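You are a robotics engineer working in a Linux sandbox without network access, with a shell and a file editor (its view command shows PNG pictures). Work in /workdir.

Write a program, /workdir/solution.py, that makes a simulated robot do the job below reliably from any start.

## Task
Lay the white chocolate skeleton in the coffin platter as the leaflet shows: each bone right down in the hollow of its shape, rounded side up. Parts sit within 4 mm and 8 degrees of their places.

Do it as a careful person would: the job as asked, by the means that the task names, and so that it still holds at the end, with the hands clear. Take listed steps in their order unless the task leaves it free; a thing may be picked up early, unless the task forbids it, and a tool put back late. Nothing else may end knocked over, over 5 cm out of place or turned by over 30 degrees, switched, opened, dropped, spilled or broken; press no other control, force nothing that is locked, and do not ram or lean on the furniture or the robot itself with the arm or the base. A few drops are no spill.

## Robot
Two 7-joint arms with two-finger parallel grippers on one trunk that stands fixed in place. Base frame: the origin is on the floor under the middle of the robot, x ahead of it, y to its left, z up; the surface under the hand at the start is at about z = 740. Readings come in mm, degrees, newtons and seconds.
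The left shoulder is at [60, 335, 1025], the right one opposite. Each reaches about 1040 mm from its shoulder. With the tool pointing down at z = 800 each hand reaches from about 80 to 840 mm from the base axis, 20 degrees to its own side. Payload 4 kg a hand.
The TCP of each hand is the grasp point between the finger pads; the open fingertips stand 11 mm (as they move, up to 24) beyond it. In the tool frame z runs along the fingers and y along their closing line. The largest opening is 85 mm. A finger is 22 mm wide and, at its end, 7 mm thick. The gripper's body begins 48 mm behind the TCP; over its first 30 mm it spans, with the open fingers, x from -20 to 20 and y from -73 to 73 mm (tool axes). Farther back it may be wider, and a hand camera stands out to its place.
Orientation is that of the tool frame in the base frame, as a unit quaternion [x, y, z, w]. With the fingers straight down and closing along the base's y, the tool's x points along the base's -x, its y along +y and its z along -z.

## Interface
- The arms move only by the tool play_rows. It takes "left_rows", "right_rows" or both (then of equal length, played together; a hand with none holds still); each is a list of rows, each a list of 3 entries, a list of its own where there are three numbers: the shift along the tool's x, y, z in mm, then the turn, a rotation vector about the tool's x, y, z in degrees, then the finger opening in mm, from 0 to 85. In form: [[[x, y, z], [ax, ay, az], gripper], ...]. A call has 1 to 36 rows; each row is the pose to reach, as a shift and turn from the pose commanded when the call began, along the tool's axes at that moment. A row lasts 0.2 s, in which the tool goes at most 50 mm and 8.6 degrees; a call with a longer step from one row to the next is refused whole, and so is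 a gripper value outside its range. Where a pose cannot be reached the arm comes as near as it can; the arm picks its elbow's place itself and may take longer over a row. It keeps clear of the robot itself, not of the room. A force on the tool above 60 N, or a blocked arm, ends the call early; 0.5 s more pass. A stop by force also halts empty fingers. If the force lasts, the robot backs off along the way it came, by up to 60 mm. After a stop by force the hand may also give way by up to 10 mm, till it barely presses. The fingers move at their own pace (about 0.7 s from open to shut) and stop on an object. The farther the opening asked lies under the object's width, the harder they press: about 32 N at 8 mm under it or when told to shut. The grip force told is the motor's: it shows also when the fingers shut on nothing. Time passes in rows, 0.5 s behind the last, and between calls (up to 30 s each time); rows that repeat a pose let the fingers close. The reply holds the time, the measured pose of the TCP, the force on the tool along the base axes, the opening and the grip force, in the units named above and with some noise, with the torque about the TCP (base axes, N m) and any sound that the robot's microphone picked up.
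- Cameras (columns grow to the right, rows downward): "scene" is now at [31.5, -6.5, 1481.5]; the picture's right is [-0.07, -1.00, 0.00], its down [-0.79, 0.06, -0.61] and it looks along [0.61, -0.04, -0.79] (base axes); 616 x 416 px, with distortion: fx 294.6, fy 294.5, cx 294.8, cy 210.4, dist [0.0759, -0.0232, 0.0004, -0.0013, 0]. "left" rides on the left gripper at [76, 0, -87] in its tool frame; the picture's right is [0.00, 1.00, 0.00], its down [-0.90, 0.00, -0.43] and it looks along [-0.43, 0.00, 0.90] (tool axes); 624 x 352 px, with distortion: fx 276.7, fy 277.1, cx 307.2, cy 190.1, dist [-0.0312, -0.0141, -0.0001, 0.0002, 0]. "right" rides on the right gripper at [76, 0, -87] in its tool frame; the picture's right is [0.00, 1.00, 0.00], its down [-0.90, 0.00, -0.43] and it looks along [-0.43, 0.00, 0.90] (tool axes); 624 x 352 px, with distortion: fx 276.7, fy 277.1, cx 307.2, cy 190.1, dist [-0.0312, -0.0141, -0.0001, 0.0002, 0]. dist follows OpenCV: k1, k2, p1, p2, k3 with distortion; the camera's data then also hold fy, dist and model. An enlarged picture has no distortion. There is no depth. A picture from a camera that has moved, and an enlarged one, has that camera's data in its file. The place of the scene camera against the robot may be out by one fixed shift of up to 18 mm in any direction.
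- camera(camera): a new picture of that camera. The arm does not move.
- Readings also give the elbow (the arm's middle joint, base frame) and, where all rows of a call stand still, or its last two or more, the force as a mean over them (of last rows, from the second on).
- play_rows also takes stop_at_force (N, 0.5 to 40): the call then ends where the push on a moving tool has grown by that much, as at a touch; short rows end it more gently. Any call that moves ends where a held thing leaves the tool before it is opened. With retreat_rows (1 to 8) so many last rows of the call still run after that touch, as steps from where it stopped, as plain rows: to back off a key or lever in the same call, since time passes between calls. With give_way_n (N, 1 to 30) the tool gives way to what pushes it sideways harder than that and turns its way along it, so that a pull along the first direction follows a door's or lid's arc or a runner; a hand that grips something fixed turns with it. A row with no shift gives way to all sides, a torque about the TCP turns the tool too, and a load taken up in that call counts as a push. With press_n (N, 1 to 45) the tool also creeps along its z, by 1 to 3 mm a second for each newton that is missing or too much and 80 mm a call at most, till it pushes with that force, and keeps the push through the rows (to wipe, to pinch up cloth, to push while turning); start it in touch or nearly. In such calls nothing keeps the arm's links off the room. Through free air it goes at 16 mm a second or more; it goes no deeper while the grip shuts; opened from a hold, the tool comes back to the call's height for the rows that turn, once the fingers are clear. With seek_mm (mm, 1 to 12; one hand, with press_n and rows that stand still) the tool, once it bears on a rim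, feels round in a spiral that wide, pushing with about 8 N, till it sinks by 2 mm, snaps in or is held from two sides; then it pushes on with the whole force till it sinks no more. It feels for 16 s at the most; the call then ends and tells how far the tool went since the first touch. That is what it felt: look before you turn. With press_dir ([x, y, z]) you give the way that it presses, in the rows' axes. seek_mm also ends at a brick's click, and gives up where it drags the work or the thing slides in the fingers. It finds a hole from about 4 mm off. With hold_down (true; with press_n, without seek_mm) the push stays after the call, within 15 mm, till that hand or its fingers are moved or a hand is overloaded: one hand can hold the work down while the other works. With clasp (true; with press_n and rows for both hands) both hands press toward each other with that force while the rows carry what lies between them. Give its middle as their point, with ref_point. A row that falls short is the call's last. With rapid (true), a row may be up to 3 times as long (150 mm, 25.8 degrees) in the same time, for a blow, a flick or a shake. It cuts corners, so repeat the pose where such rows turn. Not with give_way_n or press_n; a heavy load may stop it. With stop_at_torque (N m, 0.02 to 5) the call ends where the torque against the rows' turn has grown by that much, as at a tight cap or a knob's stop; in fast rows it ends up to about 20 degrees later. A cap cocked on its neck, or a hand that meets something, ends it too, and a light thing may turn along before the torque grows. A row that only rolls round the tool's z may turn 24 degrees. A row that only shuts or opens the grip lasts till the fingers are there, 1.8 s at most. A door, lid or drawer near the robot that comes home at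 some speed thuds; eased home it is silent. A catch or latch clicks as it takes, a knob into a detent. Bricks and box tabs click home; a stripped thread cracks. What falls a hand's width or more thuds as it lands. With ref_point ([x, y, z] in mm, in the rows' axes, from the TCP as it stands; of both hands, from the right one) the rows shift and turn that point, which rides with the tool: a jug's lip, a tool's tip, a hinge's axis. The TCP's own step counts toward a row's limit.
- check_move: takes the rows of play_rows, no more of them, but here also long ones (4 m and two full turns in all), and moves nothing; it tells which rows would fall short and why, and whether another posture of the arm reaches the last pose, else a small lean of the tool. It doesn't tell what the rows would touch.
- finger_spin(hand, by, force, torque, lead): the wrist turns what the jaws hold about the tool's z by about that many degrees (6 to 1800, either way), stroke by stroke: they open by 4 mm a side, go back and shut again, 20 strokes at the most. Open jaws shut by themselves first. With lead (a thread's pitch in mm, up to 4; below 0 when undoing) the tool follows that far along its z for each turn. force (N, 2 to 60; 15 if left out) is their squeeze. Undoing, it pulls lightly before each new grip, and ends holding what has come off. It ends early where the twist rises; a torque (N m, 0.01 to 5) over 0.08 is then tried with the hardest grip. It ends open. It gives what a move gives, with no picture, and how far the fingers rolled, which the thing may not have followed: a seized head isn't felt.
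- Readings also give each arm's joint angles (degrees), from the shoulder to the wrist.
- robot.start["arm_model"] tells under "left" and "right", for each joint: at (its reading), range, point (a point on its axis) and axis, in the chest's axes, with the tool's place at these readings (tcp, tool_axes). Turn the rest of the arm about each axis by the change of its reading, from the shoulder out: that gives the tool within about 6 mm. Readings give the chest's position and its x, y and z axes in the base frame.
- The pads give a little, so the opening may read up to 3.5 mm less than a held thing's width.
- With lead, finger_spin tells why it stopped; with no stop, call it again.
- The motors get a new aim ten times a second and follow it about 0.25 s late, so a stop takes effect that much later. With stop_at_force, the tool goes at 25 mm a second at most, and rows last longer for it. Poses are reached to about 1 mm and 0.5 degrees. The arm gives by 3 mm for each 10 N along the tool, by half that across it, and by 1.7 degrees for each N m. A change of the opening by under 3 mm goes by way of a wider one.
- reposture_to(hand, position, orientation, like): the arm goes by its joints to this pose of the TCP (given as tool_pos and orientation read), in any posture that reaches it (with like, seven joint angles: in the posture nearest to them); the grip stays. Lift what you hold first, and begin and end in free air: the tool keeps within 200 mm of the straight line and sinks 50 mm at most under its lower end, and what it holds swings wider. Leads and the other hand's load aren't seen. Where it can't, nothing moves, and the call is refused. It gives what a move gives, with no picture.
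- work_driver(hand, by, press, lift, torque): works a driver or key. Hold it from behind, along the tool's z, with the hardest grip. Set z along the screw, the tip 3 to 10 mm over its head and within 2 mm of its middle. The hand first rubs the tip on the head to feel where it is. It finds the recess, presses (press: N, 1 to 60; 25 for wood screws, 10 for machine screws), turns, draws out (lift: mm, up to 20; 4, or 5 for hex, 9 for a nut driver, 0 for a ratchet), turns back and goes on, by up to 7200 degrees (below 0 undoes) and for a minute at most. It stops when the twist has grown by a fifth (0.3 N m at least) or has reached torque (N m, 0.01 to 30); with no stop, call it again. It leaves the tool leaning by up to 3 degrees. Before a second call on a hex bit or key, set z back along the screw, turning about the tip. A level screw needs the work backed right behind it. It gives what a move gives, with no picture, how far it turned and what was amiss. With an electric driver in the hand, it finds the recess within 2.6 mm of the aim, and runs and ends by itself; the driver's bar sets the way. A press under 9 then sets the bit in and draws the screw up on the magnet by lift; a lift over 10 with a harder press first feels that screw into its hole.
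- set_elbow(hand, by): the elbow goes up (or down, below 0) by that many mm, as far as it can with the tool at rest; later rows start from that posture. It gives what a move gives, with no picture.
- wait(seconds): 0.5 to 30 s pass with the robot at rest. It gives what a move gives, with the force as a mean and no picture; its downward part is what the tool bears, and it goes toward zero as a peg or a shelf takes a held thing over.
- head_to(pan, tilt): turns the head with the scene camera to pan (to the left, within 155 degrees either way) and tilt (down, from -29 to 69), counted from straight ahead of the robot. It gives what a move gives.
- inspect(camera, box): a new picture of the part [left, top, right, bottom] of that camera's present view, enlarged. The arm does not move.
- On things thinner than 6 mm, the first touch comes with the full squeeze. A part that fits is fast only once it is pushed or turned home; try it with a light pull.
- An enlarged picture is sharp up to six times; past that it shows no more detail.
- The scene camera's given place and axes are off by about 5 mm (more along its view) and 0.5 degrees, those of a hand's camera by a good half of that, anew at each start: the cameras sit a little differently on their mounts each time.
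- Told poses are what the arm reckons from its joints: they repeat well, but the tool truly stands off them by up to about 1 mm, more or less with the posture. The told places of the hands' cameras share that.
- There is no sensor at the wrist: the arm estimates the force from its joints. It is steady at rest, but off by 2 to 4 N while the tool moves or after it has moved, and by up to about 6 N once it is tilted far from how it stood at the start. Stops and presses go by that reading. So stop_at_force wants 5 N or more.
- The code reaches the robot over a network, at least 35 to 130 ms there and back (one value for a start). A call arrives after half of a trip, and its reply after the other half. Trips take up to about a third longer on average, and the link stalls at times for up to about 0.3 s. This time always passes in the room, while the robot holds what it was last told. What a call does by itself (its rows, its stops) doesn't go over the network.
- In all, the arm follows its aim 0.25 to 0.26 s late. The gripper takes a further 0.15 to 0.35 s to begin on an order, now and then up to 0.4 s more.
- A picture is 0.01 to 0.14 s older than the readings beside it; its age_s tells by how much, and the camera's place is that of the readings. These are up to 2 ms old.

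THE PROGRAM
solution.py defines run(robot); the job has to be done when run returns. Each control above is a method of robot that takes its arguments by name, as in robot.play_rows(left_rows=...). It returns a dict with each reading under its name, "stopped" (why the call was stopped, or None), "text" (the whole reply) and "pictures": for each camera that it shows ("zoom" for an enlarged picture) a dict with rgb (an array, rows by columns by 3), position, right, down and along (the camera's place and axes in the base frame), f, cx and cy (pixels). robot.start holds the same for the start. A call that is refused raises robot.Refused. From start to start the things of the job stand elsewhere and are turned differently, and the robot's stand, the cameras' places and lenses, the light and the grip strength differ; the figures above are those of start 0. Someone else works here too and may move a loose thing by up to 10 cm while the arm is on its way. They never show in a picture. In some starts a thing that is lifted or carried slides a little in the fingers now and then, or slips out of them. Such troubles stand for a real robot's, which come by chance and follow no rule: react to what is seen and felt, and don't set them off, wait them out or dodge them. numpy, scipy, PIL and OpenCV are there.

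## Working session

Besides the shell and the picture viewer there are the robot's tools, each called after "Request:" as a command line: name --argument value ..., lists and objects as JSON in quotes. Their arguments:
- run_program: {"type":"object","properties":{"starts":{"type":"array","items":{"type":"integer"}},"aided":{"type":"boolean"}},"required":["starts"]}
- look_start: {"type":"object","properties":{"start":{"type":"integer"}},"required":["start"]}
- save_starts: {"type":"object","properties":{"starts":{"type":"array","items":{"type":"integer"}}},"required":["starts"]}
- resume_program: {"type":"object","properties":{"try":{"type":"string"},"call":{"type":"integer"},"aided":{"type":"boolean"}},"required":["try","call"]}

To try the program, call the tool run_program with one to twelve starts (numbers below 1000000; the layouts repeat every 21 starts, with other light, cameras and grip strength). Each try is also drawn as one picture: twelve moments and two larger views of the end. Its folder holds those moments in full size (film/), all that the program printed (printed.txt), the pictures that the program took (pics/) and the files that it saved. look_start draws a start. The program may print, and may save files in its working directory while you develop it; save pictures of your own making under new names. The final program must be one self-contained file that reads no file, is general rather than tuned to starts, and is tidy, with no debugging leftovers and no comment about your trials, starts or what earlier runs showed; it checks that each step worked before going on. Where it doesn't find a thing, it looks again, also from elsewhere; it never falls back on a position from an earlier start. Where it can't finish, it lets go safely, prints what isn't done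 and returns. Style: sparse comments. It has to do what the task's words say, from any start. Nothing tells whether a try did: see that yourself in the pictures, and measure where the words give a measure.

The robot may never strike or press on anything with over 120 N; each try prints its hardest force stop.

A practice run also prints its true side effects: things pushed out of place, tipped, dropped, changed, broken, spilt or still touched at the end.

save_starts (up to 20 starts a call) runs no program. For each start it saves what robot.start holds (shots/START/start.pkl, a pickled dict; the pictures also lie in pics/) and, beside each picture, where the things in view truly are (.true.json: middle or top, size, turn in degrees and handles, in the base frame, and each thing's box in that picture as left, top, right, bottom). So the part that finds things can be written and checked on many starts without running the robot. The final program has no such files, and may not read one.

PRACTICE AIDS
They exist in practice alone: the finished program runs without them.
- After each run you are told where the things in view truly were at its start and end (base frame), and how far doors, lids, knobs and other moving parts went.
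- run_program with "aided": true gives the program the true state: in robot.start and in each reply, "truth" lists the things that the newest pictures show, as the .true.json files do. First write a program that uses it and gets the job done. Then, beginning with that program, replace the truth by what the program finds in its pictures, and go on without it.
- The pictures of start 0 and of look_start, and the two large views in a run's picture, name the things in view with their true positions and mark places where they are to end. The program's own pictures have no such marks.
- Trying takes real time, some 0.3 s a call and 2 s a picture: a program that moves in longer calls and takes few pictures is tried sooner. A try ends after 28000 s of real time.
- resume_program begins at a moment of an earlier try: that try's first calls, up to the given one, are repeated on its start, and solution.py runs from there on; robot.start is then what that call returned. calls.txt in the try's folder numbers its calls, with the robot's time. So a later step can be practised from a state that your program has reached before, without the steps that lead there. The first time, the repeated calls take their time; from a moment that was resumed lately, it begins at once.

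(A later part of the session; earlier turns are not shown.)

```bash
cd /workdir && cat src/a_base.py src/b_shapes.py src/c_vision.py
```

```text
"""Lays the white chocolate skeleton in the coffin platter. Units: mm, degrees, newtons."""
import contextlib
import functools
import itertools

import cv2
import numpy as np
from scipy import ndimage, sparse
from scipy.optimize import least_squares
from scipy.spatial.transform import Rotation

X, Y, Z = np.eye(3)


# ---------------------------------------------------------------- poses

def unit(v):
    return v / np.maximum(np.linalg.norm(v, axis=-1, keepdims=True), 1e-9)


def turn(vector):
    return cv2.Rodrigues(np.radians(np.asarray(vector, float)))[0]


def turn_of(matrix):
    return Rotation.from_matrix(matrix[:3, :3]).as_rotvec(degrees=True)


def swing(a, b):
    """Rotation vector of the shortest turn from direction a to direction b."""
    axis = np.cross(a, b)
    return unit(axis) * np.degrees(np.arctan2(np.linalg.norm(axis), a @ b))


def pose(rotation=np.eye(3), position=(0, 0, 0)):
    result = np.eye(4)
    result[:3, :3], result[:3, 3] = rotation, position
    return result


def inverse(frame):
    return pose(frame[:3, :3].T, -frame[:3, :3].T @ frame[:3, 3])


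def apply(frame, points):
    return points @ frame[:3, :3].T + frame[:3, 3]


def shifted(frame, shift):
    return pose(frame[:3, :3], frame[:3, 3] + shift)


def nudged(frame, step):
    return pose(turn(step[3:]) @ frame[:3, :3], frame[:3, 3] + step[:3])


def difference(a, b):
    """The shift and turn, in base axes, that take b to a."""
    return np.r_[a[:3, 3] - b[:3, 3], turn_of(a[:3, :3] @ b[:3, :3].T)]


def apart(a, b):
    step = difference(a, b)
    return np.linalg.norm(step[:3]), np.linalg.norm(step[3:])


def bearing(v):
    return np.degrees(np.arctan2(v[1], v[0]))


def angle(a, b):
    return np.degrees(np.arccos(np.clip(unit(a) @ unit(b), -1, 1)))


def wrap(degrees):
    return (degrees + 180) % 360 - 180


def lifted(xy, z):
    return np.column_stack([xy, np.full(len(xy), z)])


# ---------------------------------------------------------------- shapes of the kit

HALF = 8.0  # half a bone's thickness; a bone's frame is at its middle, z through the rounded side
PROFILE = [(-8, 1.15), (-6, 0), (5.5, 0), (6.45, 0.2), (7.25, 0.8), (7.8, 1.65), (8, 2.7)]  # height, inset
PLATTER_HEIGHT, HOLLOW_DEPTH, HOLLOW_PLAY, BOARD_HEIGHT = 14.0, 6.0, 1.1, 12.0
PLATTER_OUTLINE = np.array([(-183, 42), (-183, -42), (-100, -88), (183, -54), (183, 54), (-100, 88)], float)
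BOARD_OUTLINE = np.array([(-390, -165), (390, -165), (390, 165), (-390, 165)], float)
LEAFLET_OUTLINE = np.array([(0, -211), (300, -211), (300, 211), (0, 211)], float)
LEAFLET_LEAN = turn(-60 * Y)
OUTLINE, MARK, CREASE, RIM, BORDER, WOOD, PAPER = range(7)  # kinds of edge


def mirrored(points):
    return list(points) + [(p[0], -p[1], *p[2:]) for p in points if p[1]]


def rounded(circles, grow=0.0):
    """Anticlockwise polygon round a set of circles (x, y, radius)."""
    circles = np.array(circles, float)
    step = np.pi / (24 if circles[:, 2].max() > 9 else 12)
    around = np.arange(step / 2, 2 * np.pi, step)
    ways = np.column_stack([np.cos(around), np.sin(around)])
    outer = circles[np.argmax(ways @ circles[:, :2].T + circles[:, 2], axis=1)]
    return outer[:, :2] + (outer[:, 2:] + grow) * ways / np.cos(step / 2)


def sides(polygon):
    along = np.roll(polygon, -1, axis=0) - polygon
    length = np.maximum(np.hypot(along[:, 0], along[:, 1]), 1e-9)
    return length, along[:, 1::-1] * [1, -1] / length[:, None]


def outside(polygon, points):
    """How far points lie outside a convex polygon (below 0: inside)."""
    normals = sides(polygon)[1]
    return (points[..., :2] @ normals.T - (polygon[:, :2] * normals).sum(1)).max(-1)


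def boundary(polygons, spacing):
    """Points and outward normals round a union of convex polygons; further columns ride along."""
    points, normals = [], []
    for polygon in polygons:
        length, normal = sides(polygon)
        ends = np.cumsum(length)
        count = max(4, round(ends[-1] / spacing))
        at = (np.arange(count) + 0.5) * ends[-1] / count
        side = np.searchsorted(ends, at)
        rest = ((ends[side] - at) / length[side])[:, None]
        point = rest * polygon[side] + (1 - rest) * polygon[(side + 1) % len(polygon)]
        free = np.ones(count, bool)
        for other in polygons:
            if other is not polygon:
                free &= outside(other, point) > -0.01 * spacing
        points.append(point[free])
        normals.append(normal[side][free])
    return np.vstack(points), np.vstack(normals)


def stroke(a, b, half_width=0.95):
    a, b = np.array(a, float), np.array(b, float)
    side = unit(b - a)[::-1] * [1, -1] * half_width
    return np.array([a + side, b + side, b - side, a - side])


def flat_edges(polygons, z, spacing):
    points, normals = boundary(polygons, spacing)
    return lifted(points, z), lifted(normals[:, ::-1] * [-1, 1], 0)


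def seen_flat(points, tangents, to_camera, kind, from_below=False):
    """Edges as a camera sees them: model points, normals in the picture, kinds."""
    q, t = apply(to_camera, points), tangents @ to_camera[:3, :3].T
    along = unit(t[:, :2] - q[:, :2] * t[:, 2:] / q[:, 2:])
    return points, along[:, ::-1] * ([1, -1] if from_below else [-1, 1]), np.full(len(points), kind)


def joined(parts):
    return [np.concatenate(column) for column in zip(*parts)]


class Grip:
    """Two opposite faces to hold a bone by. Only a firm grip is good enough for setting it into its hollow."""

    def __init__(self, shape, closing, faces, cost, firm):
        self.closing, self.faces, self.cost, self.firm = closing, faces, cost, firm
        span = faces[0].mean(0) - faces[1].mean(0)
        self.middle, self.width, self.skew = faces[1].mean(0) + span / 2, round(span @ closing, 1), angle(span, closing)
        self.bulges = shape.skin[np.abs((shape.skin - self.middle) @ closing) > self.width / 2 + 0.7]


class Shape:
    def __init__(self, name, pieces, grips, lines=(), dots=(), reversible=False):
        self.name, self.pieces, self.reversible = name, pieces, reversible
        self.twins = [np.eye(4), pose(turn(180 * Z))][:1 + reversible]
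        self.solids = [np.vstack([lifted(rounded(piece, -inset), z) for z, inset in PROFILE]) for piece in pieces]
        self.corners = np.vstack(self.solids)
        self.radius = np.linalg.norm(self.corners, axis=1).max()
        self.crease = flat_edges(self.outline(-PROFILE[0][1]), -HALF, 1.2)
        marks = [stroke(a, b) for line in lines for a, b in zip(line, line[1:])] + [rounded([dot]) for dot in dots]
        self.marks = flat_edges(marks, HALF + 0.3, 1.6) if marks else None
        wall = boundary(self.outline(), 3.0)[0]
        self.skin = np.vstack([lifted(wall, z) for z in (-6, 0, 6.5)])
        ends = wall[:, 0].min() + 5, wall[:, 0].max() - 5
        spare = [self.wall_grip(heading, 0, 15, 99, False) for heading in range(15, 180, 15) if heading != 90]
        spare += [self.wall_grip(90, x, 12, 6, False) for x in ends if len(pieces) > 3]
        spare += [self.flat_grip(0.8 * x, 6, False) for x in ends]
        self.grips = [self.wall_grip(*grip) for grip in grips] + [self.flat_grip(0, 0, True)]
        self.grips += [grip for grip in spare if grip.skew < 22]

    def wall_grip(self, heading, at, cost, within=9.5, firm=True):
        closing = turn(heading * Z)[:, 0]
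        wall = lifted(boundary(self.outline(), 0.6)[0], 0)
        wall = wall[np.abs(wall @ np.cross(closing, Z) - at) < within]
        lines = [wall[out > out.max() - 0.08] for out in (wall @ closing, -wall @ closing)]
        faces = [np.vstack([line + z * Z for z in np.arange(-5.5, 5.6, 0.5)]) for line in lines]
        return Grip(self, closing, faces, cost, firm)

    def flat_grip(self, at, cost, firm):
        patch = np.array(list(itertools.product(at + np.arange(-4, 5), np.arange(-5.5, 5.6, 0.5))))
        return Grip(self, Z, [lifted(patch, HALF), lifted(patch, -HALF)], cost, firm)

    def outline(self, grow=0.0):
        return [rounded(piece, grow) for piece in self.pieces]

    def edges(self, to_camera, spacing=1.2):
        hulls = []
        for solid in self.solids:
            q = apply(to_camera, solid)
            flat = q[:, :2] * (to_camera[2, 3] / q[:, 2:])
            order = cv2.convexHull((flat - flat[0]).astype(np.float32), returnPoints=False)[:, 0]
            hulls.append(np.hstack([flat[order], solid[order]]))
        points, normals = boundary(hulls, spacing)
        parts = [(points[:, 2:], normals, np.full(len(points), OUTLINE))]
        eye = inverse(to_camera)[:3, 3]
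        if self.marks and unit(eye - HALF * Z)[2] > 0.25:
            parts.append(seen_flat(*self.marks, to_camera, MARK))
        if unit(eye + HALF * Z)[2] < -0.15:
            crease = seen_flat(*self.crease, to_camera, CREASE, from_below=True)
            q = apply(to_camera, crease[0])
            flat = q[:, :2] * (to_camera[2, 3] / q[:, 2:])
            inner = np.min([outside(hull, flat) for hull in hulls], axis=0) < -0.6
            parts.append([column[inner] for column in crease])
        return joined(parts)

    def lowest(self, frame):
        return apply(frame, self.corners)[:, 2].min()


def knobs(x, radius):
    return [[(x, 0.8 * radius, radius)], [(x, -0.8 * radius, radius)]]


def long_bone(name, length, shaft, knob, lines=()):
    end = length / 2 - knob
    pieces = [[(3.3 - end, 0, shaft / 2), (end - 3.3, 0, shaft / 2)]] + knobs(end, knob) + knobs(-end, knob)
    return Shape(name, pieces, [(90, 0, 0), (0, 0, 12)], lines, reversible=True)


# Each has its convex pieces, its firm grips (heading, place, cost) and the dark marks on its rounded side.
SKULL = Shape("skull", [[(-3.5, 0, 22)], mirrored([(10, 8, 5), (20.5, 8, 5)])],
              [(90, -3.5, 3), (0, 0, 0)],
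              [[(14, y), (20.5, y)] for y in (-5, 0, 5)] + [[(16.5, -8), (17.5, 0), (16.5, 8)]],
              mirrored([(-3.5, 9, 5.2), (7, 0, 2.1)]))
RIBS = Shape("rib cage", [mirrored([(-14, 10.2, 11), (4.5, 13, 13), (17, 7, 8)])],
             [(90, 4.5, 8), (0, 0, 0)],
             [[(x, 3.5 * s), (x + 0.5, 11 * s), (x + 4, y * s)]
              for x, y in ((-18, 17), (-9, 20), (0, 21), (9, 18)) for s in (-1, 1)])
PELVIS = Shape("pelvis", [[(-2, 12, 13)], [(-2, -12, 13)], mirrored([(-5, 6, 6), (9, 6, 6)])],
               [(90, -2, 6), (0, 0, 0)], dots=mirrored([(0, 12, 3.7)]))
SPINE = Shape("spine", [[(x, 0, 7.5)] for x in (-9, 0, 9)], [(90, 0, 0), (0, 0, 12)],
              [[(x, -3.4), (x, 3.4)] for x in (-4.5, 4.5)], reversible=True)
UPPER_ARM = long_bone("upper arm bone", 44, 11, 4.6)
FOREARM = Shape("forearm", [[(-26.3, 0, 5.5), (14, 0, 5.5)], [(14, 0, 6.3), (24, 0, 10)]] + knobs(-29.6, 4.4),
                [(90, -6, 0), (0, 0, 12)],
                [[(21.2, 0), (30.2, 0)], [(21.2, 3.2), (28.8, 4.6)], [(21.2, -3.2), (28.8, -4.6)]])
THIGH = long_bone("thigh bone", 64, 12, 5.6)
SHIN = long_bone("shin bone", 54, 12, 4.8, [[(-14, 0), (14, 0)]])
FOOT = Shape("foot", [[(-9, 0, 6), (5.5, 0, 9.5)]], [(0, 0, 0), (90, 5.5, 3)],
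             [[(4.5, 0), (11, 0)], [(4.5, 2.6), (11, 3.6)], [(4.5, -2.6), (11, -3.6)]])
SHAPES = [SKULL, RIBS, PELVIS, SPINE, UPPER_ARM, FOREARM, THIGH, SHIN, FOOT]


class Hollow:
    def __init__(self, step, shape, x, y, yaw=0):
        self.step, self.shape = step, shape
        self.seat = pose(turn(Z * yaw), (x, y, HALF - HOLLOW_DEPTH))  # the platter's frame is on its top face
        points, tangents = flat_edges(shape.outline(HOLLOW_PLAY), HOLLOW_DEPTH - HALF, 2.0)
        self.rim = apply(self.seat, points), tangents @ self.seat[:3, :3].T


# The first number is the step of the leaflet.
HOLLOWS = [Hollow(2, RIBS, -86, 0), Hollow(2, SKULL, -142.5, 0), Hollow(3, PELVIS, -2, 0), Hollow(3, SPINE, -39.5, 0)]
HOLLOWS += [Hollow(step, shape, x, side * y, side * yaw)
            for step, shape, x, y, yaw in [(4, UPPER_ARM, -84, 53, 0), (4, FOREARM, -22, 55, 0), (5, THIGH, 51, 19, 0),
                                           (5, SHIN, 116, 19, 0), (6, FOOT, 159, 22.5, 90)] for side in (1, -1)]


class Flat:
    """A model whose edges all lie in its top face."""

    def __init__(self, parts):
        self.parts = parts

    def edges(self, to_camera):
        return joined([seen_flat(*part, to_camera, kind) for kind, part in self.parts.items()])


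PLATTER = Flat({RIM: joined([hollow.rim for hollow in HOLLOWS]), BORDER: flat_edges([PLATTER_OUTLINE], 0, 3.0)})
BOARD = Flat({WOOD: flat_edges([BOARD_OUTLINE - np.sign(BOARD_OUTLINE)], 0, 5.0)})
LEAFLET = Flat({PAPER: flat_edges([LEAFLET_OUTLINE], 0, 5.0)})


def fingertip(opening):
    """How far the fingertips stand beyond the TCP; the fingers swing on links."""
    return np.sqrt(57.15 ** 2 - (opening / 2 - 5.5) ** 2) - 32.75


def finger_boxes(opening):
    """Both fingers as boxes (low corner, high corner) in the tool frame, from the tips back."""
    gap, tip = opening / 2, fingertip(opening)
    finger = [((-11, gap, tip - 6), (11, gap + 7, tip)),
              ((-11, gap, tip - 18), (11, gap + 12, tip - 6)),
              ((-11, gap, tip - 42), (11, gap + 14, tip - 18)),
              ((-19, gap + 2, -80), (19, max(gap + 34, 64), tip - 42))]
    boxes = []
    for low, high in finger:
        boxes += [(low, high), ((low[0], -high[1], low[2]), (high[0], -low[1], high[2]))]
    return np.array(boxes, float)


# ---------------------------------------------------------------- pictures

class View:
    """An undistorted picture and the pose of its camera."""

    def __init__(self, picture, correction=np.eye(4), tool=None, opening=None):
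        axes = np.array([picture["right"], picture["down"], picture["along"]], float).T
        self.told = pose(Rotation.from_matrix(axes).as_matrix(), picture["position"])
        self.frame = self.told @ correction
        self.focal, self.centre = picture["f"], np.array([picture["cx"], picture["cy"]]) - 0.5
        self.tool, self.opening = tool, opening
        self.rgb = np.asarray(picture["rgb"], np.uint8)
        self.size = np.array(self.rgb.shape[1::-1])
        self.log = np.log(cv2.GaussianBlur(self.rgb.astype(np.float32), (0, 0), 0.7) + 15)
        self.eye = self.frame[:3, 3]

    def project(self, points):
        q = (points - self.eye) @ self.frame[:3, :3]
        return self.centre + self.focal * q[..., :2] / np.maximum(q[..., 2:], 1)

    def on_level(self, pixels, z):
        rays = lifted((pixels - self.centre) / self.focal, 1) @ self.frame[:3, :3].T
        return self.eye + rays * (z - self.eye[2]) / rays[:, 2:]

    def sample(self, pixels):
        return cv2.remap(self.log, pixels.astype(np.float32), None, cv2.INTER_LINEAR, borderMode=cv2.BORDER_REPLICATE)

    def shows(self, points, covers=(), margin=1.5):
        """Which points are in the picture, not behind a finger and not behind one of the convex covers."""
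        pixels = self.project(points)
        shown = ((pixels > 3) & (pixels < self.size - 4)).all(-1)
        if self.tool is not None:
            to_tool = inverse(self.tool)
            eye = apply(to_tool, self.eye)
            rays = apply(to_tool, points) - eye + 1e-9
            for low, high in finger_boxes(self.opening):
                a, b = (low - [1, 0.3, 1] - eye) / rays, (high + [1, 0.3, 1] - eye) / rays
                shown &= np.minimum(a, b).max(-1) > np.minimum(np.maximum(a, b).min(-1), 1)
        for cover in covers:
            hull = cv2.convexHull(self.project(cover).astype(np.float32))[:, 0]
            shown &= outside(hull.astype(float), pixels) > margin
        return shown


def channels(log):
    """Blue, warmth and purpleness of logarithmic colours: they show the bones, the board and the platter."""
    red, green, blue = np.moveaxis(log, -1, 0)
    return blue, red - blue, 0.35 * red + 0.65 * blue - green


def edge_strength(slope, kinds):
    """How much a colour slope, taken outward, looks like each kind of edge."""
    blue, warm, purple = channels(slope)
    light = slope.mean(-1)
    looks = {OUTLINE: np.hypot(np.where(blue < 0, blue, 0.4 * blue), 1.5 * warm),
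             MARK: 0.25 * light,
             CREASE: np.maximum(-light, 0.6 * light),
             RIM: 0.6 * np.maximum(light, 0) + 1.5 * np.maximum(purple, 0),
             BORDER: 1.5 * np.maximum(-purple, 0) + np.maximum(warm, 0),
             WOOD: -slope[..., 0],
             PAPER: -blue}
    return np.maximum(np.select([kinds[:, None] == kind for kind in looks], list(looks.values())), 0)


class Traces:
    """The picture along short lines across the edges that a model has at a given pose."""

    def __init__(self, view, model, frame, reach, covers=(), floor=None):
        points, normals, kinds = model.edges(inverse(view.frame) @ frame)
        world = apply(frame, points)
        keep = view.shows(world, covers)
        if floor is not None:
            keep &= world[:, 2] > floor
        self.view, self.points, self.normals, self.kinds = view, points[keep], normals[keep], kinds[keep]
        self.count = len(self.points)
        if not self.count:
            return
        self.pixels = view.project(world[keep])
        self.mm = np.median((world[keep] - view.eye) @ view.frame[:3, 2]) / view.focal
        step = max(0.7, 0.12 / self.mm)
        half = int(max(reach / self.mm, 6) / step)
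        self.offsets = np.arange(-half, half + 1) * step
        across = np.arange(-half - 1, half + 2) * step
        lines = self.pixels[:, None] + across[None, :, None] * self.normals[:, None]
        beside = (self.normals[:, ::-1] * [1, -1])[:, None] * max(0.8, 0.35 / self.mm)
        colours = (view.sample(lines - beside) + view.sample(lines) + view.sample(lines + beside)) / 3
        strength = edge_strength((colours[:, 2:] - colours[:, :-2]) / (2 * step), self.kinds)
        shading = ndimage.grey_opening(strength, size=(1, int(8 / step) | 1))
        power = (strength - 0.8 * shading) ** 2 + 0.004 ** 2
        self.odds = power / power.mean(1, keepdims=True)

    def equations(self, frame, spread):
        """Normal equations for the step that puts the model's edges on the nearest good edges."""
        view = self.view
        world = apply(frame, self.points)
        now = ((view.project(world) - self.pixels) * self.normals).sum(1)
        sigma = max(spread / self.mm, 1.0)
        away = self.offsets - now[:, None]
        bell = np.exp(-0.5 * (away / sigma) ** 2)
        chance = bell * self.odds ** 1.5
        total = chance.sum(1) + 1e-9
        miss = (chance * away).sum(1) / total
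        scatter = (chance * away ** 2).sum(1) / total - miss ** 2
        support = total / (bell.sum(1) + 1e-3)
        weight = support / (support + 2) / (scatter + 0.3 * sigma ** 2 + miss ** 2) / 4
        q = (world - view.eye) @ view.frame[:3, :3]
        depth = -(self.normals * q[:, :2]).sum(1) / q[:, 2]
        pull = (np.column_stack([self.normals, depth]) * view.focal / q[:, 2:]) @ view.frame[:3, :3].T
        jacobian = np.hstack([pull, np.radians(np.cross(world - frame[:3, 3], pull))])
        return (jacobian.T * weight) @ jacobian, jacobian.T @ (weight * miss)

    def evidence(self):
        near = np.exp(-0.5 * (self.offsets / max(0.35 / self.mm, 1.2)) ** 2)
        return np.log(np.clip((self.odds * near).max(1), 0.5, 6) / 2)


class Fit:
    """A model's pose, and how well the pictures bear it out."""

    def __init__(self, model, frame, traces, information):
        self.model, self.frame, self.information = model, frame, information
        evidence = np.concatenate([trace.evidence() for trace in traces if trace.count] + [[]])
        self.count, self.score = len(evidence), evidence.sum()
        self.share = (evidence > 0).mean() if self.count else 0.0


def stiffness(shift, rotation, axes=np.eye(3)):
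    """Information matrix of a pose that is known to within these spreads along the given axes."""
    both = np.kron(np.eye(2), axes)
    return both @ np.diag(1 / np.r_[np.ones(3) * shift, np.ones(3) * rotation] ** 2) @ both.T


def align(model, frame, views, prior, spreads=(1.5, 0.7, 0.3), **hidden):
    """Draws a model's edges onto those in the pictures. Each of several cameras may stand a little off its place."""
    anchor, size = frame, 6 + 3 * len(views)
    slips, firmness = np.zeros((len(views), 3)), 0.1 ** -2 if len(views) > 1 else 1e8

    def trace_all(reach):
        return [Traces(view, model, shifted(frame, slip), reach, **hidden) for view, slip in zip(views, slips)]

    for spread in spreads:
        traces = trace_all(max(3.0, 3 * spread))
        for factor in (1.0, 0.85, 0.7):
            information = firmness * np.eye(size)
            information[:6, :6] = prior
            gradient = np.r_[prior @ difference(anchor, frame), -firmness * slips.ravel()]
            for index, trace in enumerate(traces):
                if trace.count:
                    more, pull = trace.equations(shifted(frame, slips[index]), spread * factor)
                    link = np.eye(6, size)
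                    link[:3, 6 + 3 * index:9 + 3 * index] = np.eye(3)
                    information, gradient = information + link.T @ more @ link, gradient + 1.3 * pull @ link
            step = np.linalg.solve(information, gradient)
            frame, slips = nudged(frame, step[:6]), slips + step[6:].reshape(-1, 3)
    return Fit(model, frame, trace_all(3.0), information[:6, :6])
```

```bash
cd /workdir && cat src/d_search.py src/e_survey.py
```

```text
# ---------------------------------------------------------------- recognising a bone

CELL, WAYS, SPAN, SLIDE = 1.5, 16, 25, 7  # mm to a cell, edge directions, half a template and search range in cells


def way_of(normals, spin=0.0):
    return np.round((np.arctan2(normals[:, 1], normals[:, 0]) + spin) * WAYS / (2 * np.pi)).astype(int) % WAYS


class Patch:
    """Coarse maps of bright-to-dark edges, one for each direction, square on to the line of sight to a point."""

    def __init__(self, view, point, known=()):
        self.distance = np.linalg.norm(point - view.eye)
        axes = view.frame[:3, :3]
        self.frame = pose(turn(swing(axes[:, 2], unit(point - view.eye))) @ axes, view.eye)
        cells = 2 * (SPAN + SLIDE) + 1
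        ticks = (np.arange(4 * cells) - (4 * cells - 1) / 2) * CELL / 4
        points = apply(self.frame, np.dstack([*np.meshgrid(ticks, ticks), np.full((4 * cells,) * 2, self.distance)]))
        blue = cv2.GaussianBlur(view.sample(view.project(points))[..., 2], (0, 0), 0.8)
        down, right = np.gradient(-blue, CELL / 4)
        size = np.hypot(right, down) + 1e-6
        strength = size ** 2 / (size ** 2 + 0.09 ** 2)
        shown = view.shows(points[2::4, 2::4])
        maps = []
        for way in np.arange(WAYS) * 2 * np.pi / WAYS:
            response = strength * np.maximum((right * np.cos(way) + down * np.sin(way)) / size, 0) ** 4
            response = response.reshape(cells, 4, cells, 4).max((1, 3))
            maps.append(np.where(shown, np.maximum(response, 0.7 * ndimage.maximum_filter(response, 3)), 0.3))
        self.maps = np.array(maps, np.float32) - 0.35
        for bone in known:
            if np.linalg.norm(bone.frame[:3, 3] - point) < 90:
                explained = np.zeros(self.maps.shape, bool)
                explained[self.cells(bone.shape, bone.frame, np.zeros((1, 3)))] = True
                self.maps[ndimage.maximum_filter(explained, 3, mode="wrap") & (self.maps > 0)] = 0

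    def cells(self, shape, frame, shifts):
        points, normals, kinds = shape.edges(inverse(self.frame) @ frame, 2.4)
        q = apply(inverse(self.frame), apply(frame, points) + shifts[:, None])
        cell = np.round(q[..., :2] / q[..., 2:] * self.distance / CELL).astype(int) + SPAN + SLIDE
        cell = cell.clip(0, self.maps.shape[1] - 1)
        return way_of(normals, np.pi * (kinds == MARK)), cell[..., 1], cell[..., 0]

    def match(self, shape, frame, shifts):
        return self.maps[self.cells(shape, frame, shifts)].sum(1)


class Templates:
    """A shape's edges as seen from all sides and at all spins."""

    def __init__(self, shape):
        spins = np.linspace(0, 2 * np.pi, int(2.2 * shape.radius), endpoint=False)
        spun = Rotation.from_rotvec(spins[:, None] * Z).as_matrix()
        rotations, columns, side = [], [], 2 * SPAN + 1
        for polar, count in zip((0, 20, 40, 62, 90, 118, 140, 160, 180), (1, 6, 12, 12, 16, 12, 12, 6, 1)):
            for azimuth in np.arange(0, 180 if shape.reversible else 360, 360 / count):
                rotation = turn(Y * (180 - polar)) @ turn(Z * azimuth)
                points, normals, kinds = (column[::2] for column in shape.edges(pose(rotation, 300 * Z)))
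                cell = np.round((spun @ rotation @ points.T)[:, :2] / CELL).astype(int) + SPAN
                way = way_of(normals, np.pi * (kinds == MARK) + spins[:, None])
                columns.extend(((way * side + cell[:, 1]) * side + cell[:, 0]).astype(np.int32))
                rotations.extend(spun @ rotation)
        counts = np.array([len(column) for column in columns])
        self.rotations = np.array(rotations)
        self.table = sparse.csr_matrix((np.repeat(counts ** -0.6, counts).astype(np.float32), np.concatenate(columns),
                                        np.r_[0, np.cumsum(counts)]), (len(counts), WAYS * side * side))


templates_of = functools.cache(Templates)


def guesses(patch, shapes, count):
    """The best unlike poses of the shapes in a patch, as score, shape and pose."""
    side = 2 * SLIDE + 1
    windows = np.lib.stride_tricks.sliding_window_view(patch.maps, (side, side), (1, 2)).reshape(-1, side * side)
    found = []
    for shape in shapes:
        templates = templates_of(shape)
        scores = templates.table @ windows
        best = scores.max(1)
        for rank in range(6):
            index = best.argmax()
            row, column = divmod(scores[index].argmax(), side)
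            rotation = templates.rotations[index]
            place = ((column - SLIDE) * CELL, (row - SLIDE) * CELL, patch.distance)
            found.append((best[index] * (1 - 0.04 * rank), shape, patch.frame @ pose(rotation, place)))
            for twin in shape.twins:
                best[(templates.rotations * (rotation @ twin[:3, :3])).sum((1, 2)) > 2.45] = -9
    return sorted(found, key=lambda guess: -guess[0])[:count]


def levelled(frame):
    """The pose turned so that its most upright axis is vertical, and the angle that this takes."""
    axis = np.abs(frame[2, :3]).argmax()
    step = swing(frame[:3, axis] * np.sign(frame[2, axis]), Z)
    return nudged(frame, np.r_[0, 0, 0, step]), np.linalg.norm(step)


def best_of(fits):
    return max(fits, key=lambda fit: fit.score)


def recognise(views, point, shapes=SHAPES, known=(), **hidden):
    """The bone near a point, and its pose. A single view leaves its height near that of the point."""
    patches = [Patch(view, point, known) for view in views]
    loose = stiffness((10, 10, 10 if len(views) > 1 else 2), 12)
    fits = []
    for _, shape, frame in guesses(patches[0], shapes, 14):
        if len(views) > 1:
            shifts = np.arange(-21, 21.1, 1.5)[:, None] * unit(frame[:3, 3] - views[0].eye)
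            frame = shifted(frame, shifts[sum(patch.match(shape, frame, shifts) for patch in patches[1:]).argmax()])
        fits.append(align(shape, frame, views, loose, (1.5, 0.8, 0.4), **hidden))
    fits.sort(key=lambda fit: (any(apart(fit.frame, bone.frame)[0] < 9 for bone in known), -fit.score))
    rivals = fits[:1] + [fit for fit in fits if fit.model is not fits[0].model and fit.score <= fits[0].score < 2 * fit.score][:1]
    fits = fits[:1]
    for fit in rivals:
        level, lean = levelled(fit.frame)
        starts = [fit.frame @ pose(turn(180 * axis)) for axis in (0 * X, X, Y, Z)]
        if lean < 25:
            starts += [level @ pose(turn(X * roll) @ turn(Z * spin)) for roll in (0, 90, 180, 270)
                       for spin in (0, 180)[:3 - len(fit.model.twins)]]
        fits += [align(fit.model, start, views, loose, (1.0, 0.5, 0.3), **hidden) for start in starts]
    best = best_of(fits)
    best = best_of([best, align(best.model, best.frame, views, loose, (0.6, 0.4, 0.3, 0.25), **hidden)])
    best.rivals = fits  # DEV
    return best


def squared_up(fit, views, **hidden):
    """The nearest fit with the bone's faces either level or upright."""
    normal = fit.frame[:3, 2]
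    lying = abs(normal[2]) > 0.7
    start = nudged(fit.frame, np.r_[0, 0, 0, swing(normal, unit(normal * (Z if lying else X + Y)))])
    prior = stiffness(10, (0.05 if lying else 12, 0.05, 12), turn(bearing(normal) * Z))
    return align(fit.model, start, views, prior, (1.2, 0.6, 0.3, 0.3), **hidden)


def side_vote(fit, views):
    """Above 0 where the pictures bear out which face is the flat one: it alone meets the walls in a crisp line."""
    outline, normals = boundary(fit.model.outline(-PROFILE[0][1]), 1.0)
    vote = 0.0
    for view in views:
        eye = apply(inverse(fit.frame), view.eye)
        side = np.sign(eye[2])
        points, outward = lifted(outline, side * HALF), lifted(normals, 0)
        rays = unit(eye - points)
        seen = ((rays * outward).sum(1) > 0.2) & (side * rays[:, 2] > 0.35) & view.shows(apply(fit.frame, points))
        if seen.sum() < 10:
            continue
        along = np.cross(outward[seen], Z)
        lines = points[seen, None] + np.arange(-2.5, 2.51, 0.1)[:, None] * unit(np.cross(rays[seen], along))[:, None]
        light = sum(view.sample(view.project(apply(fit.frame, lines + beside * along[:, None]))).mean(-1)
                    for beside in (-0.35, 0, 0.35)) / 3
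        steps = np.abs(light[:, :-6] - light[:, 6:])
        crisp = (steps[:, 7:-7] - np.maximum(steps[:, :-14], steps[:, 14:]))[:, 6:-6].max(1)
        vote += side * (0.14 * np.ptp(light[:, 8:-8], axis=1) - crisp).sum()
    return vote


# ---------------------------------------------------------------- finding things on the table

def sweep(view, channel, outline, start, span, yaws):
    """Level shift and turn of a flat outline that has the most of a colour just inside it, and that contrast."""
    points, normals = boundary([outline], sides(outline)[0].sum() / 64)
    radius = np.linalg.norm(outline, axis=1).max()
    frame, contrast = start, 0.0
    for step in (16, 8, 4, 2):
        ticks = np.arange(-span, span + 1, step)
        shifts = lifted(np.array(list(itertools.product(ticks, ticks))), 0)
        band, yaw_step = normals * max(0.75 * step, 5), np.degrees(step / radius)
        trials = []
        for yaw in np.arange(-yaws, yaws + 1e-6, yaw_step):
            turned = nudged(frame, np.r_[0, 0, 0, 0, 0, yaw])
            inner, outer = (channels(view.sample(view.project(apply(turned, lifted(ring, 0)) + shifts[:, None])))[channel]
                            for ring in (points - band, points + band))
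            scores = np.clip(inner - outer, -0.3, 0.3).mean(1) / 0.3
            trials.append((scores.max(), shifted(turned, shifts[scores.argmax()])))
        contrast, frame = max(trials, key=lambda trial: trial[0])
        span, yaws = 1.5 * step, 1.5 * yaw_step
    return frame, contrast


def purple_patches(view):
    """Pixels of each purple patch, the largest first."""
    purple = channels(view.log)[2]
    labels, count = ndimage.label(purple > np.median(purple) + 0.25)
    return sorted((np.argwhere(labels == label)[:, ::-1] for label in range(1, count + 1)), key=len, reverse=True)


def find_platter(view, level):
    found = [sweep(view, 2, PLATTER_OUTLINE, pose(position=view.on_level(patch, level).mean(0)), 64, 180)
             for patch in purple_patches(view)[:3]]
    frame, contrast = max(found, key=lambda pair: pair[1], default=(None, 0))
    return frame if contrast > 0.65 else None


def find_board(view, platter):
    frame, contrast = sweep(view, 1, BOARD_OUTLINE, shifted(platter, -PLATTER_HEIGHT * Z), 224, 90)
    note('board contrast', contrast)  # DEV
    return frame if contrast > 0.3 else None


def find_leaflet(view, platter, table):
    prints = [patch for patch in purple_patches(view) if len(patch) > 5 and
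              outside(PLATTER_OUTLINE, apply(inverse(platter), view.on_level(patch, platter[2, 3]))).min() > 20]
    if not prints:
        return None
    middle = view.on_level(np.median(np.vstack(prints), axis=0)[None], table + 130)[0]
    frame, contrast = sweep(view, 0, LEAFLET_OUTLINE, pose(LEAFLET_LEAN, middle - (75, 0, 130)), 176, 45)
    return frame if contrast > 0.45 else None


def pale_spots(view, board, platter, margin):
    """For each spot near the board that is paler than its surroundings, its points at about a bone's height."""
    half = BOARD_OUTLINE.max(0) + margin
    xs, ys = np.meshgrid(np.arange(-half[0], half[0], 2.0), np.arange(-half[1], half[1], 2.0))
    points = apply(board, np.dstack([xs, ys, np.full(xs.shape, 4.0)]))
    blue, _, purple = channels(view.sample(view.project(points)))
    body = apply(platter, np.vstack([lifted(PLATTER_OUTLINE, z) for z in (0, -PLATTER_HEIGHT)]))
    shown = view.shows(points)
    dark = shown & ~view.shows(points, [body])
    ring = ndimage.binary_dilation(dark, iterations=12) & ~dark
    even = np.where(dark, np.median(blue[ring if ring.any() else shown]), blue)
    ground = cv2.medianBlur(np.clip((even - 2.7) * 85, 0, 255).astype(np.uint8), 55) / 85 + 2.7
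    ground = np.maximum(ground, ndimage.grey_opening(even, size=(33, 33)))
    pale = ndimage.binary_closing((blue - ground > 0.18) & (purple < np.median(purple) + 0.1) & shown, iterations=2)
    labels, count = ndimage.label(ndimage.binary_opening(pale, np.ones((3, 3))))
    return [points[labels == label] for label in range(1, count + 1)]


def box_points(low, high, spacing):
    ticks = [np.linspace(a, b, int(np.ceil((b - a) / spacing)) + 1) for a, b in zip(low, high)]
    points = np.array(list(itertools.product(*ticks)))
    return points[(np.isclose(points, low) | np.isclose(points, high)).any(1)]


@functools.cache
def hand_points(opening):
    """Points all over the fingers, the gripper's body, the cameras and the wrist, in the tool frame."""
    body = [((-38, -45, -140), (38, 45, -70)), ((-46, -46, -300), (46, 46, -140)), ((-64, -22, -135), (-38, 22, -80)),
            ((58, -18, -112), (97, 18, -76)), ((40, -48, -180), (82, 48, -130))]
    spacings = [3.7, 3.7, 4.5, 4.5, 8, 8, 14, 14] + [26] * len(body)
    return np.vstack([box_points(*box, spacing) for box, spacing in zip([*finger_boxes(opening), *body], spacings)])


class Ground:
    """All that a hand must keep clear of: upright prisms on the table, and the leaflet."""

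    def __init__(self, table, board, platter, leaflet, bones):
        self.table, self.leaflet, self.prisms = table, leaflet, []
        self.add(apply(board, lifted(BOARD_OUTLINE, 0)), 1.5)
        self.add(apply(platter, lifted(PLATTER_OUTLINE, 0)), 1.5)
        for bone in bones:
            for solid in bone.shape.solids:
                self.add(apply(bone.frame, solid), 0.5 if bone.hollow else 2.5)
        self.circles = np.array([prism[0] for prism in self.prisms])
        self.top = max(platter[2, 3] + 2 * HALF - HOLLOW_DEPTH, *(prism[3] for prism in self.prisms))

    def add(self, points, margin):
        middle = points[:, :2].mean(0)
        polygon = cv2.convexHull((points[:, :2] - middle).round(2).astype(np.float32))[:, 0] + middle
        normals = sides(polygon)[1]
        circle = *middle, np.linalg.norm(polygon - middle, axis=1).max() + margin
        self.prisms.append((circle, normals.T, (polygon * normals).sum(1) + margin, points[:, 2].max()))

    def heights(self, points):
        heights = np.full(len(points), self.table)
        middle = points[:, :2].mean(0)
        radius = np.linalg.norm(points[:, :2] - middle, axis=1).max()
        for index in np.flatnonzero(np.linalg.norm(self.circles[:, :2] - middle, axis=1) < self.circles[:, 2] + radius):
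            _, normals, limits, top = self.prisms[index]
            heights[(points[:, :2] @ normals < limits).all(1) & (heights < top)] = top
        return heights

    def clearance(self, points):
        if self.leaflet is not None:
            local = apply(inverse(self.leaflet), points)
            margin = np.clip(0.13 * local[:, 0], 4, 15)
            if ((local[:, 2] < margin) & (outside(LEAFLET_OUTLINE, local) < margin)).any():
                return -np.inf
        low = points[points[:, 2] < max(self.table + 65, points[:, 2].min() + 1)]
        return (low[:, 2] - self.heights(low)).min()
```

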